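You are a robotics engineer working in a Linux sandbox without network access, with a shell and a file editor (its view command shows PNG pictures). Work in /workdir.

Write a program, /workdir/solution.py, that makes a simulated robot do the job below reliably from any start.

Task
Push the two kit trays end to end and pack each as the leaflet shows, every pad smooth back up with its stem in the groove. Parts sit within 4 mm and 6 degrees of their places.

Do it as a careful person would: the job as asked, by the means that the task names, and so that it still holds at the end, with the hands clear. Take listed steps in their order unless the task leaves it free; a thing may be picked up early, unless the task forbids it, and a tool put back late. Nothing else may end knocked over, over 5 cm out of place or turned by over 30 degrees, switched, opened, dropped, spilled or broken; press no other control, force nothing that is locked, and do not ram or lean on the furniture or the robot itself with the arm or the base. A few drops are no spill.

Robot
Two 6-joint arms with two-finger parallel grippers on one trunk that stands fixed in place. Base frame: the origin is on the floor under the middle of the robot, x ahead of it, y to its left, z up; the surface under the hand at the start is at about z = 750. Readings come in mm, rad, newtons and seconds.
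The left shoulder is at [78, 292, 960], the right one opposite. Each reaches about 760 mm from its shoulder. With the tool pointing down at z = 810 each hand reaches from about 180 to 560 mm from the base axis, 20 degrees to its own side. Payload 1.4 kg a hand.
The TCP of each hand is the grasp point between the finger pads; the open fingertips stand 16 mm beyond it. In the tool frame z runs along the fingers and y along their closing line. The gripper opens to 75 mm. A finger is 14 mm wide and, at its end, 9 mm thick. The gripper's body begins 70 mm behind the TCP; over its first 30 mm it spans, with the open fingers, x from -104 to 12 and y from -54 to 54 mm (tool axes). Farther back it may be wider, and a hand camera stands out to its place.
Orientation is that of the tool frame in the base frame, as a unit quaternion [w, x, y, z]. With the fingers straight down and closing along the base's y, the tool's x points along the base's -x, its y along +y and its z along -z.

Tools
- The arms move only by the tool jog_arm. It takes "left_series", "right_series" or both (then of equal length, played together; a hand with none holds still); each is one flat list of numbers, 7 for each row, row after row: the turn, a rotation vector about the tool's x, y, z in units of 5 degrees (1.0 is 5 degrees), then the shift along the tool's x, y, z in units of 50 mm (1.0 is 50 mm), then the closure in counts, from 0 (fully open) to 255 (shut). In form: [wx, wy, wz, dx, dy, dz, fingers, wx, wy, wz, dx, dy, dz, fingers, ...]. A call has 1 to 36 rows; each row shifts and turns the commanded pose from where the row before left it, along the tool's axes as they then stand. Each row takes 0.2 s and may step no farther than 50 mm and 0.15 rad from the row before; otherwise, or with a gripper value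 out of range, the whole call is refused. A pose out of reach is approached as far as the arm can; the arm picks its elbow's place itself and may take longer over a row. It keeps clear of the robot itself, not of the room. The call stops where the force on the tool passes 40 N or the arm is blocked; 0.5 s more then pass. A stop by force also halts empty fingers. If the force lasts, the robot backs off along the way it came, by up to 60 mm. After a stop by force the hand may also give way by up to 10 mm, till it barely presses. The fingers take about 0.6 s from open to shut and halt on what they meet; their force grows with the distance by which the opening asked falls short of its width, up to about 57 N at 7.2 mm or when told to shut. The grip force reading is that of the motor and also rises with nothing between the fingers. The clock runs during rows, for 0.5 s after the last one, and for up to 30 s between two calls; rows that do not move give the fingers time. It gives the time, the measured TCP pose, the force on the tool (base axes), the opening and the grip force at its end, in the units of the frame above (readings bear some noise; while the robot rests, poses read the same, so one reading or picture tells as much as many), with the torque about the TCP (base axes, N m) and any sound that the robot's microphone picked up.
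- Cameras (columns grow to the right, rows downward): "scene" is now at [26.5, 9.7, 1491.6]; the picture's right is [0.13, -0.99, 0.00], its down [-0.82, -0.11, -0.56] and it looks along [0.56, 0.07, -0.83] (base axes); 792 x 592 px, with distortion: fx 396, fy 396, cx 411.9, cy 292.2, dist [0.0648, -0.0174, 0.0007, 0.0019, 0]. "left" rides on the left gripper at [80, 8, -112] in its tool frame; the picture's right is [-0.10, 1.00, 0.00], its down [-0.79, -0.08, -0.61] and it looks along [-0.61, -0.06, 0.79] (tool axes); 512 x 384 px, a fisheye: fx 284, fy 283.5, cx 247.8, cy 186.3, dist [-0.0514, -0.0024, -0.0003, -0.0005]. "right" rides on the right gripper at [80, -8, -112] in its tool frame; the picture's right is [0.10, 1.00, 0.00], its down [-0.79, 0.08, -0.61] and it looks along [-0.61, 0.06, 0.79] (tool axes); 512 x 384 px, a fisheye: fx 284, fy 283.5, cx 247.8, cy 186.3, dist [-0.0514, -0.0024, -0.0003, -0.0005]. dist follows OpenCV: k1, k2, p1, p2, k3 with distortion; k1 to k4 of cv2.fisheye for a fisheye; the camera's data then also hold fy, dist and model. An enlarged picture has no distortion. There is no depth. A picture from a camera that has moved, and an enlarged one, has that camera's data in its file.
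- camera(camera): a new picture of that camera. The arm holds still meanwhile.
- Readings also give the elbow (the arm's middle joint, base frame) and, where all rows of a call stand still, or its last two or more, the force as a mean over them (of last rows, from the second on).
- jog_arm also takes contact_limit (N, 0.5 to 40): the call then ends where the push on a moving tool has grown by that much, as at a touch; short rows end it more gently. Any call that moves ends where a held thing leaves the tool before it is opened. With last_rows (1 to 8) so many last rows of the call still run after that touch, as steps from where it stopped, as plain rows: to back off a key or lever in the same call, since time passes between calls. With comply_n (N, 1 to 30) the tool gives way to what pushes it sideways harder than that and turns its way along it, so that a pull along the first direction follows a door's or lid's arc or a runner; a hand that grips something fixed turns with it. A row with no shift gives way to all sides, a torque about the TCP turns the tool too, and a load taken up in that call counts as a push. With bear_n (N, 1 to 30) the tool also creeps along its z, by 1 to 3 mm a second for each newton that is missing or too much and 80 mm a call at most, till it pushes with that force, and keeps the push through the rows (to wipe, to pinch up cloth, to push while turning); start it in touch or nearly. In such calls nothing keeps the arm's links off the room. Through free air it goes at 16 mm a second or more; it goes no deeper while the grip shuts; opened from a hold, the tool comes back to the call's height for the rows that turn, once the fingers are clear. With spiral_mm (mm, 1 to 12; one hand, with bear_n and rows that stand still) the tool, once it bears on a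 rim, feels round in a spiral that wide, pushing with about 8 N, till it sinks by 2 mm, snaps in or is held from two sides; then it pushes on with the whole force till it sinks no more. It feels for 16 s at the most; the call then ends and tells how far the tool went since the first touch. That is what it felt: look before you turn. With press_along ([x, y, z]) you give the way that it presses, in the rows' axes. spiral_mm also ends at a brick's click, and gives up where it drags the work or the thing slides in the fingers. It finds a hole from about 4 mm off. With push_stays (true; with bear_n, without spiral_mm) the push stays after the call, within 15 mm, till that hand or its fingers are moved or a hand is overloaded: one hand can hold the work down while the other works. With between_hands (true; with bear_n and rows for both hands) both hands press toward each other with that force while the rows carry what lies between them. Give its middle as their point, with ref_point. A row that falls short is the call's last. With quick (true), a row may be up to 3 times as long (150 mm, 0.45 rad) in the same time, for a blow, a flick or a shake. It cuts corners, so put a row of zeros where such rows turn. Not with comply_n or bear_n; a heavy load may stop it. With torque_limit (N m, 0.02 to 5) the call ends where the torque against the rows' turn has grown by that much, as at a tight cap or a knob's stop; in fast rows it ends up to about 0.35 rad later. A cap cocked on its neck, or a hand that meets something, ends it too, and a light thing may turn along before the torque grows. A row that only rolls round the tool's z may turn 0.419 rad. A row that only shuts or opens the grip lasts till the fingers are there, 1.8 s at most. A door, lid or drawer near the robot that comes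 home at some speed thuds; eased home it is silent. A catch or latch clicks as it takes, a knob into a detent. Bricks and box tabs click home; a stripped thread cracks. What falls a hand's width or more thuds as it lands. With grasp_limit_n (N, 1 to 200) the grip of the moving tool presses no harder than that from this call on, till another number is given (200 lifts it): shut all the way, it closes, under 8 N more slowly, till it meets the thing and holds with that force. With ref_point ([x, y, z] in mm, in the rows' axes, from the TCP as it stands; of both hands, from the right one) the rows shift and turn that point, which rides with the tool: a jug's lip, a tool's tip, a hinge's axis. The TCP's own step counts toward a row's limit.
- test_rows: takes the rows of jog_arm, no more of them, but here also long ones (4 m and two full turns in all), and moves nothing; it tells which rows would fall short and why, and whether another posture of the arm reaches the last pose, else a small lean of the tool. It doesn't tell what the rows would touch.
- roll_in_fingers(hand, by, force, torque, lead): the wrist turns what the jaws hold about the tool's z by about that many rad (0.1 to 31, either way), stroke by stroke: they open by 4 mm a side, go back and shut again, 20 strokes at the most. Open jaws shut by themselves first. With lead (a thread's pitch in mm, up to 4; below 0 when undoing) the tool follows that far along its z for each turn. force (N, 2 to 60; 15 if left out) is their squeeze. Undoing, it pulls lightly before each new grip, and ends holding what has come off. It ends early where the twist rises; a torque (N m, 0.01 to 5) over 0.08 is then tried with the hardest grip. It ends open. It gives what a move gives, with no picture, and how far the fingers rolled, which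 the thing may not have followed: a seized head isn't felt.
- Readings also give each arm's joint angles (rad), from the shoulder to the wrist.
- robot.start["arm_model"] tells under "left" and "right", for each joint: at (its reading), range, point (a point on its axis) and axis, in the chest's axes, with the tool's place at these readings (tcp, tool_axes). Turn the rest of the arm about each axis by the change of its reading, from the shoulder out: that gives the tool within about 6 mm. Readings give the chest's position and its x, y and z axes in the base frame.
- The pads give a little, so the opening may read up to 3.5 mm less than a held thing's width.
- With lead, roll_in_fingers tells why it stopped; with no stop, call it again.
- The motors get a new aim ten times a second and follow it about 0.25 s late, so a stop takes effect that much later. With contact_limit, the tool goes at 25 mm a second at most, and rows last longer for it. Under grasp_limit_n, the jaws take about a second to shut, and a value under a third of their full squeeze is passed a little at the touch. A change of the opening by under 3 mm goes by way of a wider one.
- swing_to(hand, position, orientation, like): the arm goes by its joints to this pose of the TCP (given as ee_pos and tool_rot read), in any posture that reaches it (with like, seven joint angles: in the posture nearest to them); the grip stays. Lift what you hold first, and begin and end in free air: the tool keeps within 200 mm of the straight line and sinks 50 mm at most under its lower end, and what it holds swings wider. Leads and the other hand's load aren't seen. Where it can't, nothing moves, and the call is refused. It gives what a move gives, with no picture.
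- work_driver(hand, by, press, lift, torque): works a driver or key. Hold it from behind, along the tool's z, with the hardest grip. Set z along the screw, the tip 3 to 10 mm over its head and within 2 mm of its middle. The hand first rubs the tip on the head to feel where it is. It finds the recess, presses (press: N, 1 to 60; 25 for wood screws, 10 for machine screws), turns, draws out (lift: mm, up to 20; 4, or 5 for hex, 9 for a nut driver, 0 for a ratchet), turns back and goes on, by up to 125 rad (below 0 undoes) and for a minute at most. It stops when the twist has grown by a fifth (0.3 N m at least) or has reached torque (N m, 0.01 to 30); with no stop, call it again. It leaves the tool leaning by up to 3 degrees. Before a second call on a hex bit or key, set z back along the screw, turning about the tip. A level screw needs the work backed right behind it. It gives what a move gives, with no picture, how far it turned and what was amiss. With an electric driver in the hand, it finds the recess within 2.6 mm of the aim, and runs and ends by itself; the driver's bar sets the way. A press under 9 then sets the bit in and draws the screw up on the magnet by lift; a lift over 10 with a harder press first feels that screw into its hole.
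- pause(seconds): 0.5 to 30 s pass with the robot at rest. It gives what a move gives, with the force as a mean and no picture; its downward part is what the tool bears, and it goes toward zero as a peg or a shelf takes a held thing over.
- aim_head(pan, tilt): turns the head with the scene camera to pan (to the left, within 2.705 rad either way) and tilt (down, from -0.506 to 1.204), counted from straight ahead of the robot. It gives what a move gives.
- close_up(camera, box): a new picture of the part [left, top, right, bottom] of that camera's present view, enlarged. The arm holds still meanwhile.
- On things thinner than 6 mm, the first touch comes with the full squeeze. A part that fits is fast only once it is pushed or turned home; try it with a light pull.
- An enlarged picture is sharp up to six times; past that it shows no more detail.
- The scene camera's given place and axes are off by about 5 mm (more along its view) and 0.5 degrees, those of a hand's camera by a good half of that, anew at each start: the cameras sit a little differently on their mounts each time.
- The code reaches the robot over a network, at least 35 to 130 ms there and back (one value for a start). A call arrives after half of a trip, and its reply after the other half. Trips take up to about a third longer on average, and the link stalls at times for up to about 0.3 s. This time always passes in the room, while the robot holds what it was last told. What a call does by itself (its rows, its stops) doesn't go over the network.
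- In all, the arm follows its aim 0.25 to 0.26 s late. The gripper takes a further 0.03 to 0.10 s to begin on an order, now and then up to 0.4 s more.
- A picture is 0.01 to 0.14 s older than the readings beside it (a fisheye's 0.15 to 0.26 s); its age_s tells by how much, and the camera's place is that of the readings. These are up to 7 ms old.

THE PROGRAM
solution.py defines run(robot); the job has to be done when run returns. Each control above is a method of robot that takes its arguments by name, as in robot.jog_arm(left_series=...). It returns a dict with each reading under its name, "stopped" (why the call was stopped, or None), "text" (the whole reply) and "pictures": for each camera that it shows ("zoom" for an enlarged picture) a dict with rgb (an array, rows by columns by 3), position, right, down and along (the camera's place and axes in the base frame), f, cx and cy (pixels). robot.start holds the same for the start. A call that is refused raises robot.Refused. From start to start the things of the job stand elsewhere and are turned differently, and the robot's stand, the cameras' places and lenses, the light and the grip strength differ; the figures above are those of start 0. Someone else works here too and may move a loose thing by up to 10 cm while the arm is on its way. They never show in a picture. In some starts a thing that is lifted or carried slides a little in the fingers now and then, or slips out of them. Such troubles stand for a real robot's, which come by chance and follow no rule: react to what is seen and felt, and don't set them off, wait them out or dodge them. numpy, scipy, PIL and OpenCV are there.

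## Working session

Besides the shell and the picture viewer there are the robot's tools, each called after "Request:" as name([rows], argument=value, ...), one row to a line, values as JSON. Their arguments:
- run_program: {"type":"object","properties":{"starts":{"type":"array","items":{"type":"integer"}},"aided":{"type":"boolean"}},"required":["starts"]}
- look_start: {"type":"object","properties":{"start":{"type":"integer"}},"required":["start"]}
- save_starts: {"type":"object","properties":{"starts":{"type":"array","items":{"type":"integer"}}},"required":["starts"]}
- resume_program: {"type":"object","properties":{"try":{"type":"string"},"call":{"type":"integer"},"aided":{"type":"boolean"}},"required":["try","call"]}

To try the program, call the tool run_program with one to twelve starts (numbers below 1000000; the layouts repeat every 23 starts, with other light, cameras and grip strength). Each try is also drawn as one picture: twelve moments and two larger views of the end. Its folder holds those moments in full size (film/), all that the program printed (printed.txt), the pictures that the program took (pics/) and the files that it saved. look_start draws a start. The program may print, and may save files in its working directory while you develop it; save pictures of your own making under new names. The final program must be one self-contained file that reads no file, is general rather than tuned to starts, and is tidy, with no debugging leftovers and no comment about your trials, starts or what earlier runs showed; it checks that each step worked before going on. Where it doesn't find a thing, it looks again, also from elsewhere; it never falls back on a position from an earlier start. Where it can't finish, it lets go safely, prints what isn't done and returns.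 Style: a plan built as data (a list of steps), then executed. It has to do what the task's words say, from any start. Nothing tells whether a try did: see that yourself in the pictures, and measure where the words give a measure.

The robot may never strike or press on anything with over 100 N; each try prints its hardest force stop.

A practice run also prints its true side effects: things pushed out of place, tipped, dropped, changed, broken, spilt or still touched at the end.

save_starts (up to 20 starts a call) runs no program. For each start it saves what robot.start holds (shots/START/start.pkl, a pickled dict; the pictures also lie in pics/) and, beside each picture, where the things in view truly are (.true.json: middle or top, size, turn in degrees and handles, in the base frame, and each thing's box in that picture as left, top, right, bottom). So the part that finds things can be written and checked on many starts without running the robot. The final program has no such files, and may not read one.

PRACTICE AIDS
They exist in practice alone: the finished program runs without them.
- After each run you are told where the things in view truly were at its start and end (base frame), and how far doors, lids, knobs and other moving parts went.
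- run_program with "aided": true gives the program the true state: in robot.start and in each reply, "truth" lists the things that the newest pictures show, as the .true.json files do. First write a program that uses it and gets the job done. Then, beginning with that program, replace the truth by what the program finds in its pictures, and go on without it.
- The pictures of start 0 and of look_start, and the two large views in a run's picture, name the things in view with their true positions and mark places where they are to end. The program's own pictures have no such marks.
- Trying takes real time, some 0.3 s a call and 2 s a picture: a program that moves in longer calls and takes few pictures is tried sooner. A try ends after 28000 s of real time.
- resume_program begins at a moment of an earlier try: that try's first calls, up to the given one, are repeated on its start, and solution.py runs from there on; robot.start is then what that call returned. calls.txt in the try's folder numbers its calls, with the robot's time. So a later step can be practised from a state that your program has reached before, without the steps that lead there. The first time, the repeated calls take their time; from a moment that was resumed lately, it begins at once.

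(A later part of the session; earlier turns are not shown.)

```bash
cd /workdir; cat src/10_geometry.py src/20_shapes.py
```

```text
import collections
import functools
import itertools
import math

import cv2
import numpy as np
from scipy.spatial import ConvexHull

DEG = math.pi / 180
TABLE = 750.0


# ---------------------------------------------------------------- poses

def pose(shift=(0, 0, 0), turn=(0, 0, 0)):
    """A 4 x 4 pose from a shift (mm) and a rotation vector (rad)."""
    out = np.eye(4)
    out[:3, :3] = cv2.Rodrigues(np.array(turn, float))[0]
    out[:3, 3] = shift
    return out


def about(axis, degrees):
    return pose(turn=np.eye(3)["xyz".index(axis)] * degrees * DEG)


def inverse(frame):
    out = np.eye(4)
    out[:3, :3] = frame[:3, :3].T
    out[:3, 3] = -frame[:3, :3].T @ frame[:3, 3]
    return out


def from_six(six):
    return pose(six[:3], six[3:])


def to_six(frame):
    """The shift and the rotation vector of a pose."""
    turn = frame[:3, :3]
    sine = np.array([turn[2, 1] - turn[1, 2], turn[0, 2] - turn[2, 0], turn[1, 0] - turn[0, 1]]) / 2
    size, cosine = np.linalg.norm(sine), (np.trace(turn) - 1) / 2
    if size < 1e-4:
        return np.r_[frame[:3, 3], sine if cosine > 0 else cv2.Rodrigues(turn)[0].ravel()]
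    return np.r_[frame[:3, 3], sine * math.atan2(size, cosine) / size]


def difference(goal, now):
    """The shift and the turn, in base axes, that lead from one pose to another."""
    return np.r_[goal[:3, 3] - now[:3, 3], to_six(goal @ inverse(now))[3:]]


def moved(frame, shift=(0, 0, 0), turn=(0, 0, 0)):
    """A pose shifted along the base axes and turned about its own origin."""
    out = pose(turn=turn) @ frame
    out[:3, 3] = frame[:3, 3] + shift
    return out


def carry(frame, points):
    return np.asarray(points, float) @ frame[:3, :3].T + frame[:3, 3]


def flat(x, y, z, degrees):
    return pose((x, y, z), (0, 0, degrees * DEG))


def heading(frame):
    """Where a pose's x axis points, in degrees."""
    return math.degrees(math.atan2(frame[1, 0] - frame[0, 1], frame[0, 0] + frame[1, 1]))


def wrapped(degrees):
    return (degrees + 180) % 360 - 180


def frame_of(axes, position):
    """A pose from three measured axes (rows) and a position."""
    left, _, right = np.linalg.svd(np.array(axes, float).T)
    out = pose(position)
    out[:3, :3] = left @ right
    return out


def quaternion_pose(position, quaternion):
    w, vector = quaternion[0], np.array(quaternion[1:], float)
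    size = np.linalg.norm(vector) + 1e-12
    return pose(position, vector / size * 2 * math.atan2(size, w))


def sigmas(shift, degrees):
    """Six standard deviations from shifts in mm and turns in degrees."""
    return np.r_[np.broadcast_to(shift, 3), np.broadcast_to(degrees, 3) * DEG]


# ---------------------------------------------------------------- kinematics

class Chain:
    """The six joints of one arm."""

    JOINTS = [0, 1, 3, 4, 5, 6]

    def __init__(self, start, side):
        model = start["arm_model"][side]
        chest = frame_of(start["chest axes"], start["chest position"])
        self.rest = np.array(model["at"])[self.JOINTS]
        self.range = np.array(model["range"])[self.JOINTS]
        self.points = carry(chest, np.array(model["point"])[self.JOINTS])
        self.axes = np.array(model["axis"])[self.JOINTS] @ chest[:3, :3].T
        self.axes /= np.linalg.norm(self.axes, axis=1, keepdims=True)
        self.tool = chest @ frame_of(model["tool_axes"], model["tcp"])

    def links(self, angles):
        """The tool's pose, and a point on and the direction of each joint's axis."""
        frame, points, axes = np.eye(4), [], []
        for point, axis, angle in zip(self.points, self.axes, angles - self.rest):
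            points.append(frame[:3, :3] @ point + frame[:3, 3])
            axes.append(frame[:3, :3] @ axis)
            step = pose(turn=axis * angle)
            step[:3, 3] = point - step[:3, :3] @ point
            frame = frame @ step
        return frame @ self.tool, np.array(points), np.array(axes)

    def forward(self, angles):
        return self.links(angles)[0]

    def jacobian(self, goal):
        """How the tool shifts and turns with each joint, at a pose."""
        tool, points, axes = self.links(self.posture(goal)[0])
        return np.vstack([np.cross(axes, tool[:3, 3] - points).T, axes.T])

    def weight(self, angles, load):
        """The rough torque of gravity (N m) on each joint, with a load in kg."""
        tool, points, axes = self.links(angles)
        masses = [(0.9, (points[1] + points[2]) / 2, 2), (0.9, (points[2] + points[3]) / 2, 3),
                  (0.4, points[3], 3), (0.4, points[4], 4),
                  (0.9, carry(tool, (-35, 0, -100)), 6), (load, tool[:3, 3], 6)]
        torque = np.zeros(6)
        for mass, centre, joints in masses:
            lever = centre - points[:joints]
            torque[:joints] += mass * 9.81e-3 * (lever[:, 0] * axes[:joints, 1] - lever[:, 1] * axes[:joints, 0])
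        return torque

    def posture(self, goal):
        """Joint angles with the elbow up for a pose, and the reach (mm) that is left to spare."""
        wrist, pointing = carry(goal, (-44, 0, -166)) - self.points[0], goal[:3, 2]
        swing = math.atan2(wrist[1], wrist[0])
        outward, sideways = carry(about("z", -swing / DEG), pointing)[:2]
        pitch = math.atan2(outward, -pointing[2])
        reach = math.hypot(wrist[0], wrist[1]) - 20 - 74 * math.sin(pitch)
        rise = wrist[2] - 41 + 74 * math.cos(pitch)
        span = math.hypot(reach, rise)
        bend = math.acos(np.clip((264 ** 2 + 252.2 ** 2 - span ** 2) / (2 * 264 * 252.2), -1, 1))
        upper = math.atan2(reach, rise) - math.asin(252.2 * math.sin(bend) / min(span, 516.2))
        lower = upper + math.pi - bend
        mirror = np.sign(self.axes[0, 2])
        angles = np.array([mirror * swing, upper, math.pi + 0.24 - bend, math.pi - 0.24 - pitch - lower,
                           math.pi / 2 - mirror * math.asin(sideways), 0.0])
        tool, _, axes = self.links(angles)
        angles[5] = heading(inverse(tool) @ goal) * DEG * np.sign(axes[5] @ tool[:3, 2])
        to_stops = np.minimum(angles - self.range[:, 0], self.range[:, 1] - angles).min()
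        return angles, min(516 - span, 200 * to_stops)

# ---------------------------------------------------------------- shapes
# Each shape is a set of convex solids. A tray's frame lies under its middle, x away from the
# groove's side and y towards the cable's end; a part's axes are those of its tray when packed.

def block(xs, ys, zs):
    return np.array([(x, y, z) for x in xs for y in ys for z in zs], float)


def slab(half_x, half_y, radius, levels, centre=(0, 0)):
    """An upright solid with rounded corners; levels are (height, inset) pairs."""
    angles = np.arange(32) * math.pi / 16 + math.pi / 32
    ring = np.c_[np.cos(angles), np.sin(angles)]
    core = np.sign(ring) * (half_x - radius, half_y - radius) + centre
    return np.vstack([np.c_[core + ring * (radius - inset), np.full(32, z)] for z, inset in levels])


def peg(centre, radius, low, high):
    return slab(radius, radius, radius, [(low, 0), (high, 0)], centre)


def axle(levels):
    """A round solid along y; levels are (y, radius) pairs."""
    angles = np.arange(48) * math.pi / 24
    return np.vstack([np.c_[r * np.cos(angles), np.full(48, y), r * np.sin(angles)] for y, r in levels])


def prism(profile, ys):
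    return np.array([(x, y, z) for x, z in profile for y in ys], float)


def sheet(plan, zs):
    return np.array([(x, y, z) for x, y in plan for z in zs], float)


def planes_of(solid):
    return np.unique(ConvexHull(solid).equations.round(3), axis=0)


class Shape:
    """tone: its colour; step: the spacing of outline points; rough: how far (mm) the real outline
    strays; share and length: how much of the outline must be found; drawn: how many of the
    solids give an outline; walls: what hides other things, where not the solids themselves."""

    def __init__(self, solids, tone, step=2.0, rough=0.15, share=0.5, length=60, drawn=None, walls=None):
        self.solids, self.tone, self.step, self.rough = solids, tone, step, rough
        self.share, self.length, self.drawn = share, length, drawn
        self.planes = [planes_of(solid) for solid in solids]
        self.blockers = [planes_of(solid) for solid in walls] if walls else self.planes
        self.points = np.vstack(solids)
        self.middle = (self.points.min(0) + self.points.max(0)) / 2


TRAY = Shape(
    [slab(73.5, 117.5, 10.5, [(97, 0), (100, 0), (101.5, 0.4), (102.6, 1.5), (103, 3)])], "pulp",
    step=4.0, rough=0.25, share=0.65, length=160,
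    walls=[block((-73, 73), (107, 117), (97, 103)), block((-73, 73), (-117, -106), (97, 103)),
           block((-73, -63), (-117, 117), (97, 103)), block((64, 73), (-117, 117), (97, 103)),
           block((-66, 66), (106, 109), (30, 100)), block((-66, 66), (-108, -105), (0, 100)),
           block((-66, -63), (-108, 108), (30, 100)), block((-66, -33), (-66, 28), (30, 100)),
           block((-66, -33), (70, 85), (30, 100)), block((12, 34), (-4, 28), (30, 96)),
           block((12, 34), (-80, -44), (30, 96)), block((12, 66), (-80, 28), (30, 69)),
           block((34, 66), (17, 30), (30, 100)), block((57, 66), (-80, -14), (30, 94)),
           block((34, 66), (28, 71), (30, 87)), block((12, 66), (69, 107), (30, 60))])
BOARD = Shape([block((-150, 150), (-65, 65), (2, 6))], "grey", step=4.0, length=160)
POST = Shape([axle([(-99.5, 38.6), (-97.3, 43.8), (-94.5, 46), (-89, 43.8), (-86.9, 38.6)]),
              axle([(-90, 19.1), (97, 19.1), (99.5, 18)]),
              np.vstack([axle([(32.9, 40), (56.8, 40)]) + (-0.3, 0, 1.1), prism([(37, 43.1)], (32.9, 56.8))]),
              peg((54.1, 44.9), 10.9, 34.9, 42.9), block((33, 54.1), (34, 55.8), (34.9, 40.9))],
             "dark", step=3.0, rough=0.3)
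LINK = Shape([block((-8.5, 8.5), (-37.5, 40), (0, 14.2)), peg((0, 44.3), 10.7, 0, 16), peg((0, -45.3), 9.3, 0, 14)],
             "steel", share=0.65)
PAD = Shape([slab(50.9, 43, 11.5, [(0, 1.7), (1.7, 0), (6.4, 0), (7.9, 1.5)]), block((-63, -49), (-4.2, 4.2), (1, 7.4))],
            "dark", step=3.0, share=0.65)
CABLE = Shape([sheet([(-42, -4), (-41, 4.8), (-36, 10.5), (-28, 13.3), (-21, 14.2), (2, 6.4), (2, -3), (-20.4, -9.9),
                      (-29, -9.8), (-37.6, -7.6)], (1.5, 10)),
               sheet([(2, 6.4), (24.6, 13.5), (34.8, 11.7), (41.6, 8.7), (46, 3), (45, -3), (35.8, -8.6), (23.6, -9.2),
                      (2, -3)], (1.5, 10)),
               block((15, 36), (-7.6, 7.6), (8, 16)), block((-36, -19), (0, 7), (8, 14)),
               block((37, 49), (-7, 5), (9, 14.5)), block((-43, -36), (0, 7), (10, 13.5)),
               block((-4, 4), (-10, 7), (2, 15))], "dark", rough=0.4, share=0.6, drawn=4)
CREST = [(-27.5, 0.2, -0.8), (-22.3, 0.7, -2.2), (-18.8, 0, -3.5), (-14, 1.3, -1.7), (-8.6, 2, -1.2), (-4, 0.2, -3),
         (-2, 0.8, -2.6), (0.7, 0.6, -2.2), (4.5, 0.3, -3), (11, 1.7, -2.2), (16, 0.3, -3.2), (20.3, 1.8, -2.5),
         (24.8, 0.2, -2.8), (28.7, 0.8, 0)]
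POUCH = Shape([sheet([(x - 0.7, y + 0.8) for x, *ys in pair for y in ys], (29, 29.2)) for pair in zip(CREST, CREST[1:])],
              "grey", step=1.0, rough=0.3, share=0.75, length=40, walls=[block((-33, 33), (-2.5, 2.5), (0, 29))])
LIMB = Shape([peg((0, 0), 42, -30, 290)[::4]], "any")
FINGER = [(16, 6.2, -5.1, 0.4, 3.0), (12, 6.5, -9.3, 0.5, 3.5), (0, 7, -17, 0, 5.2), (-12, 7.3, -27, 0.5, 7.0),
          (-25, 7.5, -39.5, 1.4, 12.1), (-38, 7.5, -54, 2.9, 17.5), (-50, 7.5, -78, 4, 22.5), (-64, 8, -100, 4, 25)]


@functools.lru_cache(None)
def hand_shape(gap):
    """The gripper in the tool's frame; FINGER gives z, both edges' x, and the inner and outer y."""
    levels = [np.array([(front, inner, z), (front, outer, z), (back, inner, z), (back, 0.8 * outer, z)])
              + (0, gap / 2, 0) for z, front, back, inner, outer in FINGER]
    pieces = [np.vstack(pair) * (1, side, 1) for pair in zip(levels, levels[1:]) for side in (1, -1)]
    body = [block((-104, 10), (-50, 50), (-85, -64)), peg((-44, 0), 36, -250, -85)[::4]]
    walls = [np.vstack(pieces[first:last:2]) for first, last in ((0, 6), (1, 6), (6, 14), (7, 14))]
    return Shape(pieces + body, "dark", share=0.7, length=150, drawn=10, walls=walls + body)


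def hand_points(gap):
    """Points all over what the gripper and its camera can touch with, in the tool's frame."""
    def filled(*spans):
        return block(*(np.linspace(low, high, int(abs(high - low) / 9) + 2) for low, high in spans))

    fingers = [filled((back, 7), (side * gap / 2, side * (gap / 2 + thick)), zs) for side in (1, -1)
               for zs, back, thick in (((3, -8), -33, 8.5), ((-8, -16), -34, 14.5), ((-16, -32), -53, 16.5),
                                       ((-32, -50), -75, 22.5), ((-50, -70), -100, 27))]
    return np.vstack(fingers + [filled((-104, 12), (-54, 54), (-70, -75)), filled((66, 94), (-22, 22), (-98, -126)),
                                filled((12, 66), (-12, 12), (-100, -105))])
```

```bash
cd /workdir; cat src/30_vision.py
```

```text
# ---------------------------------------------------------------- pictures

class View:
    """A picture with its lens; arm is the arm that carried the camera, if any."""

    def __init__(self, picture, arm=None):
        self.rgb = picture["rgb"]
        self.size = np.array(self.rgb.shape[1::-1])
        self.model, self.dist = picture.get("model"), picture.get("dist")
        self.focal = np.array([picture["f"], picture.get("fy", picture["f"])])
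        self.centre = np.array([picture["cx"], picture["cy"]])
        self.given = frame_of([picture[key] for key in ("right", "down", "along")], picture["position"])
        self.arm, self.tones, self.slopes = arm, {}, {}

    def pixels(self, points):
        """Where points in the camera's frame appear."""
        radius = np.hypot(points[..., :1], points[..., 1:2]) + 1e-9
        if self.model == "fisheye":
            angle = np.arctan2(radius, points[..., 2:])
            bent = np.minimum(angle, 1.5) ** 2
            plane = points[..., :2] / radius * angle * np.polyval([*self.dist[::-1], 1], bent)
        else:
            plane = points[..., :2] / np.maximum(points[..., 2:], 1)
        if self.model == "radial":
            k1, k2, p1, p2, k3 = self.dist
            x, y = plane[..., :1], plane[..., 1:]
            r2 = np.minimum(x * x + y * y, 3)
            plane = plane * (1 + k1 * r2 + k2 * r2 ** 2 + k3 * r2 ** 3) + np.concatenate(
                [2 * p1 * x * y + p2 * (r2 + 2 * x * x), p1 * (r2 + 2 * y * y) + 2 * p2 * x * y], -1)
        return plane * self.focal + self.centre

    def shows(self, pixels, border=4):
        inside = ((pixels > border) & (pixels < self.size - 1 - border)).all(-1)
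        if self.model == "fisheye":
            inside &= np.linalg.norm(pixels - self.centre, axis=-1) < 0.93 * self.focal[0]
        return inside

    def tone(self, name):
        """A grey picture in which things of that colour stand out bright."""
        if name not in self.tones:
            red, green, blue = cv2.split(cv2.GaussianBlur(self.rgb.astype(np.float32), (0, 0), 0.6))
            colour = np.maximum(np.maximum(green - red, red - blue), 0)
            self.tones[name] = {"dark": lambda: -(green + 1.5 * colour),
                                "steel": lambda: -(green + 1.5 * colour - 5 * np.clip(blue - green, -8, 8) + 40),
                                "pulp": lambda: red + np.maximum(red - blue, 0),
                                "grey": lambda: green - np.minimum(1.5 * colour, green)}[name]()
        return self.tones[name]

    def slope(self, name, blur):
        """The tone's gradient, scaled so that any clear edge has about length 1."""
        if (name, blur) not in self.slopes:
            tone = cv2.GaussianBlur(self.tone(name), (0, 0), blur)
            slope = np.dstack([cv2.Sobel(tone, -1, 1, 0), cv2.Sobel(tone, -1, 0, 1)]) * blur / 8
            floor = 0.04 * (np.abs(tone) + 30)
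            self.slopes[name, blur] = slope / (np.linalg.norm(slope, axis=2) + floor)[..., None]
        return self.slopes[name, blur]


def sample(image, pixels):
    pixels = pixels.astype(np.float32)
    return cv2.remap(image, pixels[..., 0], pixels[..., 1], cv2.INTER_LINEAR, borderMode=cv2.BORDER_REPLICATE)


def crossing(planes, eye, rays, margin):
    """How far along each ray it enters a convex solid; infinite where it misses."""
    towards = rays @ planes[:, :3].T
    towards[np.abs(towards) < 1e-9] = 1e-9
    depth = (margin - planes[:, :3] @ eye - planes[:, 3]) / towards
    enter = np.where(towards < 0, depth, 0).max(1)
    return np.where(enter < np.where(towards > 0, depth, np.inf).min(1), enter, np.inf)


def outline(shape, relative, step):
    """Points and tangents, in a shape's frame, of its outline as seen from a camera."""
    eye = inverse(relative)[:3, 3]
    points, tangents = [], []
    for index, solid in enumerate(shape.solids[:shape.drawn]):
        seen = carry(relative, solid)
        axis = seen.mean(0) / np.linalg.norm(seen.mean(0))
        across = np.cross((0, 1, 0), axis)
        plane = seen @ np.array([across, np.cross(axis, across)]).T / np.maximum(seen @ axis, 1)[:, None]
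        corners = solid[cv2.convexHull((plane * 1000).astype(np.float32), returnPoints=False)[:, 0]]
        sides = np.roll(corners, -1, 0) - corners
        ends = np.r_[0, np.cumsum(np.linalg.norm(sides, axis=1))]
        along = np.arange(step / 2, ends[-1], step)
        side = np.searchsorted(ends, along) - 1
        tangent = sides[side] / np.diff(ends)[side, None]
        point = corners[side] + tangent * (along - ends[side])[:, None]
        free = np.ones(len(point), bool)
        for other, planes in enumerate(shape.planes):
            if other != index:
                free &= np.isinf(crossing(planes, eye, point - eye, 0.4))
        points.append(point[free])
        tangents.append(tangent[free])
    return np.vstack(points), np.vstack(tangents)


def edges(view, shape, relative, others, margin=2.0, border=4):
    """The unhidden outline: its points, pixels, outward normals and the pixels' Jacobians."""
    points, tangents = outline(shape, relative, shape.step)
    seen = carry(relative, points)
    free = view.shows(view.pixels(seen), border) & (seen[:, 2] > 10)
    for other, place in others:
        back = inverse(place)
        rays = seen @ back[:3, :3].T
        alike = other.tone == shape.tone != "pulp"
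        for planes in other.blockers:
            free &= crossing(planes, back[:3, 3], rays, margin if other.tone != "pulp" else 0) > (1e9 if alike else 1)
    points, tangents, seen = points[free], tangents[free], seen[free]
    pixels = view.pixels(seen)
    slope = np.stack([view.pixels(seen + axis * 0.01) - pixels for axis in relative[:3, :3].T], 2) / 0.01
    along = np.einsum("nij,nj->ni", slope, tangents)
    normals = along[:, ::-1] * (1, -1) / (np.linalg.norm(along, axis=1, keepdims=True) + 1e-9)
    return points, pixels, normals, np.concatenate([slope, np.cross(points[:, None], slope)], 2)


def nearest_edge(tone, pixels, normals, reach):
    """Offset along each normal of the best fall in tone within reach, and its contrast."""
    offsets = np.arange(-reach - 1, reach + 1.01, 0.5)
    values = sample(tone, pixels[:, None] + offsets[None, :, None] * normals[:, None])
    fall, offsets = values[:, :-4] - values[:, 4:], offsets[2:-2]
    level = np.abs(values[:, :-4]) + np.abs(values[:, 4:]) + 40
    peak = (fall[:, 1:-1] >= fall[:, :-2]) & (fall[:, 1:-1] > fall[:, 2:])
    merit = np.where(peak, np.minimum(fall / level, 0.2)[:, 1:-1], 0) * np.exp(-(offsets[1:-1] / reach) ** 2)
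    rows, best = np.arange(len(pixels)), merit.argmax(1) + 1
    before, top, after = (fall[rows, best + i] for i in (-1, 0, 1))
    fine = np.clip(0.5 * (before - after) / np.minimum(before - 2 * top + after, -1e-6), -1, 1)
    return offsets[best] + 0.5 * fine, np.where(merit.max(1) > 0, top / level[rows, best], 0)


def scatter(view, shape, relative, spread, others):
    """The most likely offset of a shape's pose, by trying many within its spread."""
    _, pixels, normals, jacobian = edges(view, shape, relative, others)
    if len(pixels) < 12:
        return np.zeros(6)
    keep = np.linspace(0, len(pixels) - 1, min(len(pixels), 110)).astype(int)
    pixels, normals, jacobian = pixels[keep], normals[keep], jacobian[keep].reshape(-1, 6)
    root = np.linalg.cholesky(spread)
    moves = (jacobian @ root).astype(np.float32)
    width = math.sqrt((moves ** 2).sum() / len(keep))
    blur = max(1.0, min(4.0, round(width / 4)))
    random = np.random.default_rng(0)
    tried = random.standard_normal((int(np.clip(40 * (width / blur) ** 2, 600, 12000)), 6)) * 1.3
    _, gains, directions = np.linalg.svd(moves / math.sqrt(len(keep)), full_matrices=False)
    for blur in (blur, max(1.0, blur / 2), max(1.0, blur / 2), 1.0):
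        where = pixels + (tried.astype(np.float32) @ moves.T).reshape(len(tried), -1, 2)
        match = -(sample(view.slope(shape.tone, blur), where) * normals).sum(2)
        score = (match * np.abs(match)).mean(1) - 0.004 * (tried ** 2).sum(1)
        best = tried[np.argsort(-score)[:25]]
        jitter = random.standard_normal((25, 40, 6)) * np.minimum(0.5 * blur / (gains + 1e-9), 0.5)
        jitter[:, 0] = 0
        tried = (best[:, None] + jitter @ directions).reshape(-1, 6)
    return root @ best[0]


Fit = collections.namedtuple("Fit", "pose information pull share length")


def register(view, shape, relative, spread, others):
    """Fit a shape's outline to a picture.

    Returns the pose seen from the camera, the information that the edges hold on it, their
    pull away from it, the share of the outline that was found and the outline's length in mm.
    """
    spread = spread + np.diag(sigmas(0.05, 0.02) ** 2)
    offset = scatter(view, shape, relative, spread, others)
    prior, tone = np.linalg.inv(spread), view.tone(shape.tone)
    scale = view.focal[0] / np.linalg.norm(carry(relative, shape.middle))
    noise = math.hypot(0.3, shape.rough * scale)
    for reach in np.maximum((5, 4, 3, 3, 2.5), 3 * noise).round(0):
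        points, pixels, normals, jacobian = edges(view, shape, relative @ from_six(offset), others)
        if len(points) < 12:
            return Fit(relative, None, None, 0, 0)
        gap, contrast = nearest_edge(tone, pixels, normals, reach)
        rows, step = np.einsum("ni,nij->nj", normals, jacobian), np.zeros(6)
        for _ in range(4):
            miss = gap - rows @ step
            weight = np.clip(contrast / 0.06, 0, 1) ** 2 / (1 + (miss / max(noise, reach / 5)) ** 2) ** 2
            weight *= shape.step / 12 / noise ** 2
            information, pull = rows.T @ (rows * weight[:, None]), rows.T @ (weight * gap)
            step = np.linalg.solve(information + prior, pull - prior @ offset)
        offset = to_six(from_six(offset) @ from_six(step))
    found = (np.abs(gap - rows @ step) < 2.2 * noise) & (contrast > 0.03)
    return Fit(relative @ from_six(offset), information, pull - information @ step, found.mean(),
               len(found) * shape.step)


def search(view, eye, shape, resting, region, headings, count):
    """The best few poses, with scores, of a shape that lies anywhere in a region (xs, ys).

    The picture is redrawn as if the camera looked straight down, so that a shift of the
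    thing is a shift of its outline.
    """
    level, cell = carry(resting, shape.middle)[2], 0.7 * shape.step
    rim = np.linalg.norm(shape.points - shape.middle, axis=1).max() * 1.3 + 8
    xs, ys = (np.arange(high + rim, low - rim, -cell) for low, high in region)
    ground = np.stack(np.broadcast_arrays(xs[:, None], ys, level), -1)
    pixels = view.pixels(carry(inverse(eye), ground))
    flat_view = View({"rgb": sample(view.rgb, pixels), "f": (eye[2, 3] - level) / cell,
                      "cx": (ys[0] - eye[1, 3]) / cell, "cy": (xs[0] - eye[0, 3]) / cell, "position": eye[:3, 3],
                      "right": (0, -1, 0), "down": (-1, 0, 0), "along": (0, 0, -1)})
    slope = flat_view.slope(shape.tone, 1.0) * view.shows(pixels)[..., None].astype(np.float32)
    border, middle = int(rim / cell), np.array([len(ys) // 2, len(xs) // 2])
    rows, columns = len(xs) - 2 * border, len(ys) - 2 * border
    scores = np.zeros((len(headings), rows, columns), np.float32)
    for score, turn in zip(scores, headings):
        frame = flat(xs[middle[1]], ys[middle[0]], 0, turn) @ resting
        _, where, normals, _ = edges(flat_view, shape, inverse(flat_view.given) @ frame, [], border=-1e4)
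        keep = np.linspace(0, len(where) - 1, 70).astype(int)
        for (u, v), normal in zip(np.clip(where[keep] - middle + border, 0, 2 * border).round().astype(int),
                                  normals[keep].astype(np.float32)):
            patch = slope[v:v + rows, u:u + columns]
            match = np.maximum(patch[..., 0] * -normal[0] - patch[..., 1] * normal[1], 0)
            score += match * match / 70
    found, best, apart = [], scores.max(0), int(np.ptp(shape.points, axis=0)[:2].min() / 2 / cell) + 8
    for _ in range(count):
        row, column = np.unravel_index(best.argmax(), best.shape)
        turn = headings[scores[:, row, column].argmax()]
        found.append((flat(xs[row + border], ys[column + border], 0, turn) @ resting, best[row, column]))
        best[max(row - apart, 0):row + apart, max(column - apart, 0):column + apart] = 0
    return found


# ---------------------------------------------------------------- what the robot believes

class Thing:
    """Something with a shape; its pose counts from the base, or from the hand that holds it."""

    def __init__(self, name, shape, kind=None):
        self.name, self.shape, self.kind = name, shape, kind
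        self.frame, self.holder = None, None


class World:
    """One Kalman filter over the errors of the cameras and arms and the poses of all things."""

    JOINT_ERROR = np.array([0.6, 1.0, 1.5, 3.0, 3.0, 3.0]) * DEG
    JOINT_SAG = np.array([0.01, 0.1, 0.1, 0.6, 0.6, 0.3]) * DEG
    PLAY = sigmas(0.9, 0.25)

    def __init__(self):
        self.mean, self.cov, self.blocks = np.zeros(0), np.zeros((0, 0)), {}
        self.things, self.arms = [], []
        self.forget("scene", sigmas((3.5, 3.5, 6), 0.5))

    def add_arm(self, arm):
        self.arms.append(arm)
        for part, spread in (("joints", self.JOINT_ERROR), ("sag", self.JOINT_SAG), ("stand", sigmas(1.5, 0.1)),
                             ("play", self.PLAY), ("mount", sigmas(2.0, 0.25))):
            self.forget((arm, part), spread)
        self.put(arm.fingers, self.hand(arm), sigmas(0.1, 0.05), arm)

    def forget(self, key, spread):
        """Start six numbers of the state afresh."""
        if key not in self.blocks:
            self.blocks[key] = np.arange(6) + len(self.mean)
            self.mean, self.cov = np.pad(self.mean, (0, 6)), np.pad(self.cov, (0, 6))
        block = self.blocks[key]
        self.mean[block], self.cov[block], self.cov[:, block] = 0, 0, 0
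        self.cov[block, block] = spread ** 2

    def loosen(self, key, spread, pivot=None):
        """Allow for an unknown move, along and about the axes of a pivot."""
        root = np.diag(spread)
        if pivot is not None:
            turn = pivot[:3, :3]
            root = np.block([[turn, np.cross(pivot[:3, 3], turn.T).T], [np.zeros((3, 3)), turn]]) @ root
        self.cov[np.ix_(self.blocks[key], self.blocks[key])] += root @ root.T

    def fade(self, arm, travel):
        """An arm's play changes as it moves."""
        block, kept = self.blocks[arm, "play"], math.exp(-travel / 200)
        self.mean[block] *= kept
        self.cov[block] *= kept
        self.cov[:, block] *= kept
        self.loosen((arm, "play"), self.PLAY * math.sqrt(1 - kept ** 2))

    def put(self, thing, frame, spread, holder=None):
        """Take a thing to be at a pose in the base frame; a held thing's spread counts at the TCP."""
        if thing not in self.things:
            self.things.append(thing)
        thing.frame, thing.holder = inverse(self.hand(holder)) @ frame if holder else frame, holder
        self.forget(thing, 0 * spread)
        self.loosen(thing, spread, inverse(thing.frame) if holder else None)

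    def shift(self, thing, frame, spread):
        """Take a loose thing to have moved to about this pose."""
        thing.frame = frame @ inverse(from_six(self.value(thing)))
        self.loosen(thing, spread)

    def drop(self, thing):
        if thing in self.things:
            self.things.remove(thing)
        thing.frame, thing.holder = None, None

    def value(self, key):
        return self.mean[self.blocks[key]]

    def warp(self, arm, angles):
        """What turns a hand's reading into its true pose, at these joint readings."""
        bent = angles + self.value((arm, "joints")) + self.value((arm, "sag")) * arm.chain.weight(angles, arm.load)
        stand, play = self.value((arm, "stand")), self.value((arm, "play"))
        tool = arm.chain.forward(bent)
        tool = moved(tool, stand[:3] + np.cross(stand[3:], tool[:3, 3] - arm.chain.points[0]), stand[3:])
        return moved(tool, play[:3], play[3:]) @ inverse(arm.chain.forward(angles))

    def hand(self, arm):
        return self.warp(arm, arm.angles) @ arm.reading

    def eye(self, view):
        if view.arm:
            return self.hand(view.arm) @ view.arm.mount @ from_six(self.value((view.arm, "mount")))
        return view.given @ from_six(self.value("scene"))

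    def place(self, thing):
        own = thing.frame @ from_six(self.value(thing))
        return self.hand(thing.holder) @ own if thing.holder else own

    def relative(self, view, thing):
        if view.arm and thing.holder is view.arm:
            mount = view.arm.mount @ from_six(self.value((view.arm, "mount")))
            return inverse(mount) @ thing.frame @ from_six(self.value(thing))
        return inverse(self.eye(view)) @ self.place(thing)

    def sensitivity(self, view, thing, about_pose):
        """A thing's pose in a view, counted from about_pose, and its Jacobian by the state."""
        keys = [thing, (view.arm, "mount") if view.arm else "scene"]
        for arm in {view.arm} ^ {thing.holder}:
            keys += [(arm, part) for part in ("joints", "sag", "stand", "play")] if arm else []
        back = inverse(about_pose)
        here = to_six(back @ self.relative(view, thing))
        jacobian = np.zeros((6, len(self.mean)))
        for index in np.concatenate([self.blocks[key] for key in keys]):
            self.mean[index] += 1e-3
            jacobian[:, index] = (to_six(back @ self.relative(view, thing)) - here) / 1e-3
            self.mean[index] -= 1e-3
        return here, jacobian

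    def match(self, view, thing, slack=0.0):
        """Fit a thing in a picture, near where it is believed to be."""
        expected = self.relative(view, thing)
        jacobian = self.sensitivity(view, thing, expected)[1]
        spread = jacobian @ self.cov @ jacobian.T + np.diag(sigmas(slack, slack / 2) ** 2)
        return register(view, thing.shape, expected, spread, self.around(view, thing))

    def around(self, view, thing):
        """All that may hide a thing in a view, as shapes with their poses."""
        others = [(other.shape, self.relative(view, other)) for other in self.things if other is not thing]
        back = inverse(self.eye(view))
        return others + [(LIMB, back @ limb) for arm in self.arms if arm is not view.arm for limb in arm.limbs()]

    def observe(self, view, thing):
        """Find a thing in a picture and learn from it: True, False if it isn't there, None if it is hidden."""
        fit = self.match(view, thing)
        if fit.length < thing.shape.length:
            return None
        if fit.share < thing.shape.share + 0.15:
            fit = max(fit, self.match(view, thing, 2.0), key=lambda each: each.share)
        if fit.share < thing.shape.share:
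            return False
        self.learn(view, thing, fit)
        return True

    def learn(self, view, thing, fit):
        soften = np.linalg.inv(np.eye(6) + fit.information @ np.diag(sigmas(0.15, 0.08) ** 2))
        information, pull, before = soften @ fit.information, soften @ fit.pull, self.mean.copy()
        for _ in range(3):
            here, jacobian = self.sensitivity(view, thing, fit.pose)
            shared = self.cov @ jacobian.T
            gain = shared @ np.linalg.inv(np.eye(6) + information @ jacobian @ shared)
            self.mean = before + gain @ (pull - information @ (here + jacobian @ (before - self.mean)))
        self.cov -= gain @ information @ shared.T
        self.cov = (self.cov + self.cov.T) / 2
```

```bash
cd /workdir; cat src/40_arm.py src/50_sight.py
```

```text
# ---------------------------------------------------------------- moving

DOWN = about("y", 180)


class Trouble(Exception):
    """A step did not work."""


def between(start, end, share):
    step = difference(end, start) * share
    return moved(start, step[:3], step[3:])


def raised(frame, height):
    return moved(frame, (0, 0, height))


class Friction:
    """How far each joint's command has to lead it: a bias, and a band that turns with its way."""

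    def __init__(self):
        self.mean = np.c_[np.zeros(6), np.array([3.7, 11, 7, 3, 7, 5.5]) * 1e-3]
        self.cov = np.tile(np.diag([5e-3, 1e-3]) ** 2, (6, 1, 1))

    def lead(self, way):
        return self.mean[:, 0] + way * self.mean[:, 1]

    def way(self, lead):
        return np.clip((lead - self.mean[:, 0]) / self.mean[:, 1], -1, 1)

    def doubt(self, angle):
        self.cov += np.diag([angle, angle / 8]) ** 2

    def learn(self, way, lead):
        rows = np.c_[np.ones(6), way] * (np.abs(way) == 1)[:, None]
        shared = np.einsum("nij,nj->ni", self.cov, rows)
        gain = shared / ((rows * shared).sum(1) + 2e-3 ** 2)[:, None]
        self.mean += gain * np.clip(lead - self.lead(way), -0.015, 0.015)[:, None]
        self.mean = np.clip(self.mean, (-0.035, 0.001), (0.035, 0.02))
        self.cov -= gain[:, :, None] * shared[:, None]


class Arm:
    """One arm. Its goals are true poses; the world's error model turns them into commands."""

    def __init__(self, robot, world, side):
        self.robot, self.world, self.side = robot, world, side
        self.chain, self.friction = Chain(robot.start, side), Friction()
        self.load, self.closure, self.parked = 0.0, 0.0, False
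        self.fingers = Thing(side + " hand", None)
        self.read(robot.start)
        self.command = self.reading
        self.mount = inverse(self.reading) @ View(robot.start["pictures"][side]).given
        world.add_arm(self)

    def read(self, reply):
        self.reading = quaternion_pose(reply[self.side + "_ee_pos"], reply[self.side + "_tool_rot"])
        self.angles = np.array(reply[self.side + "_joint angles"])[Chain.JOINTS]
        self.gap, self.force = reply[self.side + "_finger_gap"], np.array(reply[self.side + "_force"])
        self.fingers.shape = hand_shape(round(self.gap))

    @property
    def hand(self):
        return self.world.hand(self)

    def limbs(self):
        """Poses of the upper arm and the forearm, z along each."""
        _, points, axes = self.chain.links(self.angles)
        along = [(points[i + 1] - points[i]) / np.linalg.norm(points[i + 1] - points[i]) for i in (1, 2)]
        return [frame_of([np.cross(axes[1], z), axes[1], z], point) for z, point in zip(along, points[1:])]

    def aim(self, goal):
        """The reading that the hand gives when it truly is at a pose."""
        reading = goal
        for _ in range(3):
            reading = inverse(self.world.warp(self, self.chain.posture(reading)[0])) @ goal
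        return reading

    def spare(self, goal):
        return self.chain.posture(self.aim(goal))[1]

    def within_reach(self, goal):
        """A pose, drawn in towards the shoulder as far as is needed."""
        inward = (self.chain.points[0] - goal[:3, 3]) * (1, 1, 0)
        for _ in range(12):
            if self.spare(goal) > 12 or np.linalg.norm(inward) < 380:
                break
            goal = moved(goal, 8 * inward / np.linalg.norm(inward))
        return goal

    def bear(self, load):
        """From now on the hand carries this many kg."""
        self.friction.doubt(0.03 * abs(load - self.load))
        self.load = load

    def lead(self):
        return np.linalg.solve(self.chain.jacobian(self.reading), difference(self.command, self.reading))

    def send(self, commands, **options):
        """Play commanded poses, one a row."""
        rows = []
        for command in commands + commands[-1:]:
            step, self.command = to_six(inverse(self.command) @ command), command
            rows.append([*step[3:] / (5 * DEG), *step[:3] / 50, self.closure])
        for first in range(0, len(rows), 36):
            series = [float(number) for row in rows[first:first + 36] for number in row]
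            reply = self.robot.jog_arm(**{self.side + "_series": series}, **options)
            self.read(reply)
            if reply["stopped"]:
                self.command = self.reading
                raise Trouble(f"the {self.side} arm was stopped ({reply['stopped']})")

    def route(self, goals, pace):
        """Readings, a row apart, on straight lines through the goals; the wrist turns as its joints allow."""
        path = [self.reading]
        for end in map(self.aim, goals):
            start = path[-1]
            first, last = self.chain.posture(start)[0], self.chain.posture(end)[0]
            if np.abs(last - first).max() > 0.4:
                for share in np.arange(1, 8) / 8:
                    path.append(self.chain.forward(first + share * (last - first)))
                    path[-1][:3, 3] = between(start, end, share)[:3, 3]
            path.append(end)
        steps = [difference(end, start) for start, end in zip(path, path[1:])]
        marks = np.cumsum([0] + [max(np.linalg.norm(step[:3]), 400 * np.linalg.norm(step[3:]), 1e-6) for step in steps])
        count = math.ceil(1.5 * marks[-1] / pace)
        shares = np.arange(1, count + 1) / count
        places = np.interp(marks[-1] * shares ** 2 * (3 - 2 * shares), marks, np.arange(len(path)))
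        return [between(path[int(at)], path[int(at) + 1], at % 1) for at in places if at < len(steps)] + path[-1:]

    def move(self, *goals, pace=36.0, free=True):
        """Go through true poses, at most pace mm a row; free tells that the hand ends touching nothing."""
        if self.spare(goals[-1]) < 0:
            raise Trouble(f"the {self.side} arm can't reach there")
        start = before = self.reading
        way, commands = self.friction.way(self.lead()), []
        for reading in self.route(goals, pace):
            jacobian = self.chain.jacobian(reading)
            way = np.clip(way + np.linalg.solve(jacobian, difference(reading, before)) / 1.5e-3, -1, 1)
            lead, before = jacobian @ self.friction.lead(way), reading
            commands += self.bridge(commands[-1] if commands else self.command, moved(reading, lead[:3], lead[3:]))
        self.parked = False
        self.send(commands)
        step = difference(self.reading, start)
        travel = np.linalg.norm(step[:3]) + 200 * np.linalg.norm(step[3:])
        self.world.fade(self, travel)
        self.friction.doubt(math.sqrt(1 + travel / 15) * 1e-3)
        if free:
            self.friction.learn(way, self.lead())

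    @staticmethod
    def bridge(start, end):
        """The rows that lead from one command to the next."""
        step = difference(end, start)
        count = int(max(np.linalg.norm(step[:3]) / 49, np.linalg.norm(step[3:]) / 0.145)) + 1
        return [between(start, end, share) for share in np.arange(1, count + 1) / count]

    def off(self, goal):
        """How far the hand is from a pose, in mm; height counts less, and a degree as 1.2 mm."""
        return np.linalg.norm(difference(goal, self.hand) / sigmas((1, 1, 1.5), 0.85))

    def settle(self, goal, within=1.3, tries=6):
        """Work the soft joints up to a pose in free air."""
        for _ in range(tries):
            if self.off(goal) < within:
                return
            self.move(goal, pace=15)
        if self.off(goal) > 3 * within:
            raise Trouble(f"the {self.side} hand did not get to its place")

    def open(self, gap, **options):
        """Set the fingers to a gap in mm; 0 shuts them."""
        self.closure = 255 * (1 - gap / 75)
        self.send([self.command], **options)

    def park(self):
        if not self.parked:
            here, outward = self.hand, 1 if self.side == "left" else -1
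            self.move(raised(here, max(0, 960 - here[2, 3])), flat(190, 500 * outward, 1020, 30 * outward) @ DOWN)
            self.parked = True

# ---------------------------------------------------------------- finding things

Kind = collections.namedtuple("Kind", "name shape height spread region headings")
ANY_WAY = np.arange(-90, 90, 5)
KINDS = {kind.name: kind for kind in (
    Kind("tray", TRAY, TABLE, sigmas((20, 20, 0.3), (0.1, 0.1, 4)), ((260, 560), (-400, 320)), ANY_WAY),
    Kind("post", POST, 800.5, sigmas((20, 20, 1), (0.5, 3, 3)), ((480, 660), (-320, 280)), np.arange(-9, 10, 3)),
    Kind("pad", PAD, 784, sigmas((20, 20, 0.5), (0.4, 0.4, 4)), ((280, 640), (180, 560)), np.arange(-45, 46, 5)),
    Kind("link", LINK, 756, sigmas((20, 20, 0.4), (0.5, 1, 4)), ((240, 660), (-620, -260)), ANY_WAY),
    Kind("cable", CABLE, 756, sigmas((20, 20, 0.5), (2, 1, 4)), ((240, 660), (-620, -260)), ANY_WAY + 90),
    Kind("pouch", POUCH, 756, sigmas((20, 20, 0.5), (3, 1, 4)), ((440, 680), (-620, -260)), np.arange(-108, -71, 3)))}


class Sight:
    """Takes pictures and keeps the world's beliefs up to date."""

    def __init__(self, robot, world, arms):
        self.robot, self.world = robot, world
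        self.lenses = {arm: View(robot.start["pictures"][arm.side], arm) for arm in arms}
        self.lenses[None] = View(robot.start["pictures"]["scene"])

    def turn_head(self, pan):
        self.robot.aim_head(pan=pan, tilt=1.0)
        self.lenses[None] = View(self.robot.camera(camera="scene")["pictures"]["scene"])

    def picture(self, arm, points):
        """A picture of these points from an arm's camera, or from the head's; None if they are out of view."""
        lens, camera = self.lenses[arm], arm.side if arm else "scene"
        seen = carry(inverse(self.world.eye(lens)), points)
        pixels = lens.pixels(seen[seen[:, 2] > 10])
        if not len(pixels):
            return None
        pad = max(12.0, (lens.size[0] / 6 - np.ptp(pixels, axis=0).max()) / 2)
        low, high = np.maximum(pixels.min(0) - pad, 0), np.minimum(pixels.max(0) + pad, lens.size - 1)
        if (high - low).min() < 20:
            return None
        if (high - low).max() > (0.4 if arm else 0.8) * lens.size[0]:
            view = View(self.robot.camera(camera=camera)["pictures"][camera], arm)
        else:
            box = [int(edge) for edge in (*low, *high)]
            view = View(self.robot.close_up(camera=camera, box=box)["pictures"]["zoom"], arm)
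        if arm:
            arm.reading = view.given @ inverse(arm.mount)
        return view

    def look(self, arm, *things):
        """Look at things; tells for each whether it is where it was believed to be, or None if hidden."""
        view = self.picture(arm, np.vstack([carry(self.world.place(thing), thing.shape.points) for thing in things]))
        return [view and self.world.observe(view, thing) for thing in things]

    def candidates(self, kind, arm, region, headings, count):
        """Poses, best first, at which something of a kind is seen."""
        world, reach = self.world, np.abs(kind.shape.points[:, :2]).max()
        view = self.picture(arm, block(*(np.add(span, (-reach, reach)) * 0.5 + np.array(span) * 0.5 for span in region),
                                       (TABLE, kind.height + kind.shape.points[:, 2].max())))
        if view is None:
            return []
        eye, found = world.eye(view), []
        others = world.around(view, None)
        for frame, score in search(view, eye, kind.shape, pose((0, 0, kind.height)), region, headings, 2 * count + 3):
            fit = register(view, kind.shape, inverse(eye) @ frame, np.diag(sigmas(3, (1, 1, 3)) ** 2), others)
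            if fit.share > kind.shape.share - 0.1 and fit.length > 2 * kind.shape.length - 30:
                found.append((score + fit.share, frame))
        return [frame for _, frame in sorted(found, key=lambda each: -each[0])]

    def admit(self, thing, frame, arm=None):
        """Check a candidate in a close picture, either way round, and take it on if it holds."""
        world, shape = self.world, thing.shape
        for other in world.things:
            if other.shape is shape and other is not thing and np.linalg.norm((world.place(other) - frame)[:3, 3]) < 20:
                return False
        view = self.picture(arm, carry(frame, shape.points * 1.15))
        if view is None:
            return False
        eye, others, fits = world.eye(view), world.around(view, thing), []
        for turn in (0, 180):
            start = inverse(eye) @ frame @ about("z", turn)
            fit = register(view, shape, start, np.diag(sigmas((4, 4, 2), (1, 1, 3)) ** 2), others)
            fits.append((fit.share + (facing(view, fit.pose) if shape is TRAY else 0), turn, fit))
        _, turn, fit = max(fits, key=lambda each: each[0])
        if fit.share < shape.share or fit.length < shape.length:
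            return False
        world.put(thing, frame @ about("z", turn), thing.kind.spread)
        world.learn(view, thing, fit)
        return True

    def find(self, things, arm=None, region=None, headings=None):
        """Search for things of one kind; returns those that were not found."""
        kind, missing = things[0].kind, list(things)
        for thing in things:
            self.world.drop(thing)
        headings = kind.headings if headings is None else headings
        for frame in self.candidates(kind, arm, region or kind.region, headings, len(things)):
            if missing and self.admit(missing[0], frame, arm):
                missing.pop(0)
        return missing


def facing(view, relative):
    """How much brighter a tray is on its ledges than where they would be were it turned round."""
    ledges = np.vstack([block(np.arange(-58, -38, 4), np.r_[-60:-38:4, -16:22:4], [100]),
                        block(np.arange(17, 32, 4), np.r_[-72:-48:4], [95])])
    here, opposite = (sample(view.tone("pulp"), view.pixels(carry(relative, ledges * (sign, sign, 1)))[None]).mean()
                      for sign in (1, -1))
    return 3 * (here - opposite) / (here + opposite)
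```

```bash
cd /workdir; cat src/55_bench.py src/60_trays.py
```

```text
# ---------------------------------------------------------------- the bench

class Bench:
    """The robot and the things before it. Trays count from the right."""

    def __init__(self, robot):
        self.world = World()
        self.right, self.left = self.arms = [Arm(robot, self.world, side) for side in ("right", "left")]
        self.sight = Sight(robot, self.world, self.arms)
        self.things = {name: [Thing(f"{name} {number}", kind.shape, kind) for number in (1, 2)]
                       for name, kind in KINDS.items()}
        self.trays, self.packed, self.row = self.things["tray"], {}, None

    def place(self, thing):
        return self.world.place(thing)

    def use(self, arm):
        """Clear the way for one arm, or for the head's view alone."""
        for other in self.arms:
            if other is not arm:
                other.park()
        return arm

    def nearer_arm(self, point):
        return self.left if point[1] > 0 else self.right

    def expect(self, arm, thing):
        """A thing has to be where it is believed to be, as the head or this hand sees it."""
        seen, = self.sight.look(arm, thing)
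        if not seen:
            raise Trouble(f"{thing.name} is not where it was")

    def track(self, arm, thing):
        """Follow a thing that the hand is moving, with whichever camera sees it."""
        if not self.sight.look(None, thing)[0]:
            self.expect(arm, thing)

    def locate(self, *things):
        """Make sure where things of one kind are: look where they were, else search."""
        for attempt in range(2):
            known = [thing for thing in things if thing.frame is not None]
            seen = dict(zip(known, self.sight.look(None, *known))) if known else {}
            lost = [thing for thing in things if not seen.get(thing)]
            if not lost:
                return
            if all(arm.parked for arm in self.arms):
                break
            self.use(None)
        lost = self.sight.find(lost)
        if lost:
            raise Trouble(f"{lost[0].name} was not found")


def survey(bench):
    """Find everything, then learn how each arm truly stands from its own camera."""
    bench.use(None)
    bench.sight.turn_head(0.0)
    for things in bench.things.values():
        bench.locate(*things)
    bench.trays.sort(key=lambda tray: bench.place(tray)[1, 3])
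    for arm, tray, outward in zip(bench.arms, bench.trays, (-1, 1)):
        bench.use(arm)
        x, y = bench.place(tray)[:2, 3]
        for roll, tilt in ((0, 10), (50, 10), (0, 40)):
            arm.move(flat(x, y, TABLE + 103, roll * outward) @ about("y", -tilt) @ DOWN @ pose((0, 0, -150)))
            bench.sight.look(arm, arm.fingers, *sorted(bench.trays, key=lambda other: other is not tray))

# ---------------------------------------------------------------- pushing the trays

PITCH = 236.2
GYRATION = 90.0
SLACK = 20.0
Spot = collections.namedtuple("Spot", "point way")
SIDES = [Spot(np.array([-73.5 * sign, y, 106]), np.array([sign, 0, 0])) for sign in (1, -1) for y in (-85, 0, 85)]
ENDS = [Spot(np.array([0, -117.5 * sign, 106]), np.array([0, sign, 0])) for sign in (1, -1)]
INNER_ENDS = [Spot(np.array([0, 105 * sign, 106]), np.array([0, sign, 0])) for sign in (1, -1)]
WEDGE = pose((-3.2, 0, 0)) @ about("y", -25) @ DOWN
WEDGE_HALF = np.array([9.5, 8, 0])


def shortfall(spot, now, goal):
    """How far a spot of a tray still has to go along its way."""
    return (carry(goal, spot.point) - carry(now, spot.point)) @ now[:3, :3] @ spot.way


def leverage(spot):
    return np.cross(spot.point, spot.way)[2] / GYRATION


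def push(bench, tray, goal, spot):
    """Push one spot of a tray with the shut fingers, until it has come far enough."""
    def behind(distance):
        now = bench.place(tray)
        point = carry(now, spot.point - spot.way * (np.abs(spot.way) @ WEDGE_HALF + distance))
        return flat(*point, wrapped(2 * heading(now)) / 2) @ WEDGE

    arm = bench.use(bench.nearer_arm(bench.place(tray)[:3, 3]))
    arm.closure = 255
    arm.move(raised(behind(9), 55))
    bench.expect(arm, tray)
    start, way = behind(9), bench.place(tray)[:3, :3] @ spot.way
    arm.settle(raised(start, 28), 2)
    arm.settle(start, 2)
    for stroke in range(8):
        now = bench.place(tray)
        needed = min(shortfall(spot, now, goal), 70)
        if needed < 0.6:
            break
        free = difference(behind(0), arm.hand)[:3] @ way
        gone = difference(arm.hand, start)[:3] @ way
        arm.move(moved(start, way * (gone + needed + max(free - 2, 0))), pace=15, free=False)
        slid = max(difference(arm.hand, start)[:3] @ way - gone - free, 0) / (1 + leverage(spot) ** 2)
        bench.world.shift(tray, moved(now, way * slid, (0, 0, slid * leverage(spot) / GYRATION)),
                          sigmas((2 + slid / 10, 2 + slid / 10, 0), (0, 0, 1 + slid / 15)))
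        bench.track(arm, tray)
    back = moved(arm.hand, -5 * way)
    arm.move(back, raised(back, 55), pace=20)


def slide(bench, tray, goal, within):
    """Push a tray to a pose, each time at the spot that helps most; goal gives that pose."""
    for _ in range(14):
        bench.locate(*bench.trays)
        now, aim = bench.place(tray), goal()
        spots = SIDES + (ENDS if tray in bench.packed.values() else INNER_ENDS)
        spot = max(spots, key=lambda each: shortfall(each, now, aim) / math.hypot(1, leverage(each)))
        if max(shortfall(each, now, aim) for each in spots) < within:
            return
        push(bench, tray, aim, spot)
    raise Trouble(f"{tray.name} does not come to its place")


def spin(bench, tray):
    """Turn a tray on the spot as far as the wrist goes, with the open fingers loose in its trough."""
    def in_trough(turn, flip):
        return start @ about("z", turn) @ flat(-10, -21.7, 100, flip) @ WEDGE

    def within_reach(flip):
        turns = np.linspace(0, -heading(start) - math.copysign(SLACK, heading(start)), 20)
        return list(itertools.takewhile(lambda turn: arm.spare(in_trough(turn, flip)) > 20, turns))

    start = bench.place(tray)
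    arm = bench.use(bench.nearer_arm(start[:3, 3]))
    flip = max((0, 180), key=lambda each: len(within_reach(each)))
    whole = within_reach(flip)[-1]
    arm.closure = 255 * (1 - 62 / 75)
    arm.move(raised(in_trough(0, flip), 65))
    bench.expect(arm, tray)
    start = bench.place(tray)
    arm.settle(raised(in_trough(0, flip), 32), 2)
    arm.move(in_trough(0, flip), pace=15, free=False)
    turns = np.linspace(0, whole, math.ceil(abs(whole) / 35) + 1)
    for last, turn in zip(turns, turns[1:]):
        arm.move(in_trough((last + turn) / 2, flip), in_trough(turn, flip), pace=30, free=False)
        bench.world.shift(tray, start @ about("z", turn - math.copysign(SLACK, whole)), sigmas((6, 6, 0), (0, 0, 4)))
        bench.track(arm, tray)
    loose = in_trough(wrapped(heading(bench.place(tray)) - heading(start)), flip)
    arm.move(loose, raised(loose, 65), pace=20)


def lay_out_row(bench):
    """Where the trays are to meet: in reach of both arms, and clear of the parts."""
    def span(*kinds):
        return np.concatenate([carry(bench.place(thing), thing.shape.points)[:, 1]
                               for kind in kinds for thing in bench.things[kind]])

    posts = max(bench.place(post)[0, 3] for post in bench.things["post"])
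    x, y = bench.place(bench.trays[1])[:2, 3]
    middle = np.clip(np.clip(y - PITCH / 2, -10, 30), span("link", "cable").max() + PITCH + 20,
                     span("pad").min() - PITCH - 20)
    return np.clip(x, posts - 190, posts - 174), middle, posts - 190


def turn_trays(bench):
    """Bring the grooves of both trays to the robot's side."""
    bench.locate(*bench.trays)
    bench.row = bench.row or lay_out_row(bench)
    for tray, other, outward in zip(bench.trays, bench.trays[::-1], (-1, 1)):
        for _ in range(4):
            now = bench.place(tray)
            if abs(heading(now)) < 25:
                break
            y = outward * max(outward * now[1, 3], outward * bench.place(other)[1, 3] + 268)
            slide(bench, tray, lambda: flat(bench.row[2], y, TABLE, heading(now)), 5)
            spin(bench, tray)
        else:
            raise Trouble(f"{tray.name} does not turn round")


def beside(bench, tray, gap=0.0):
    """Where a tray belongs, end to end with the other one."""
    index = bench.trays.index(tray)
    other = bench.place(bench.trays[1 - index])
    return flat(*other[:3, 3], heading(other)) @ pose((0, (PITCH + gap) * (2 * index - 1), 0))


def join_trays(bench):
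    """Push one tray to its place in the row, then the other up to it."""
    bench.locate(*bench.trays)
    x, middle, _ = bench.row
    goals = [flat(x, middle + side * PITCH / 2, TABLE, 0) for side in (-1, 1)]
    first = 0 if bench.place(bench.trays[0])[1, 3] > goals[0][1, 3] else 1
    second = bench.trays[1 - first]
    slide(bench, bench.trays[first], lambda: goals[first], 6)
    if np.abs(difference(beside(bench, second), bench.place(second))[:2]).max() > 15:
        slide(bench, second, lambda: beside(bench, second, 10), 5)
    slide(bench, second, lambda: beside(bench, second), 1.4)
```

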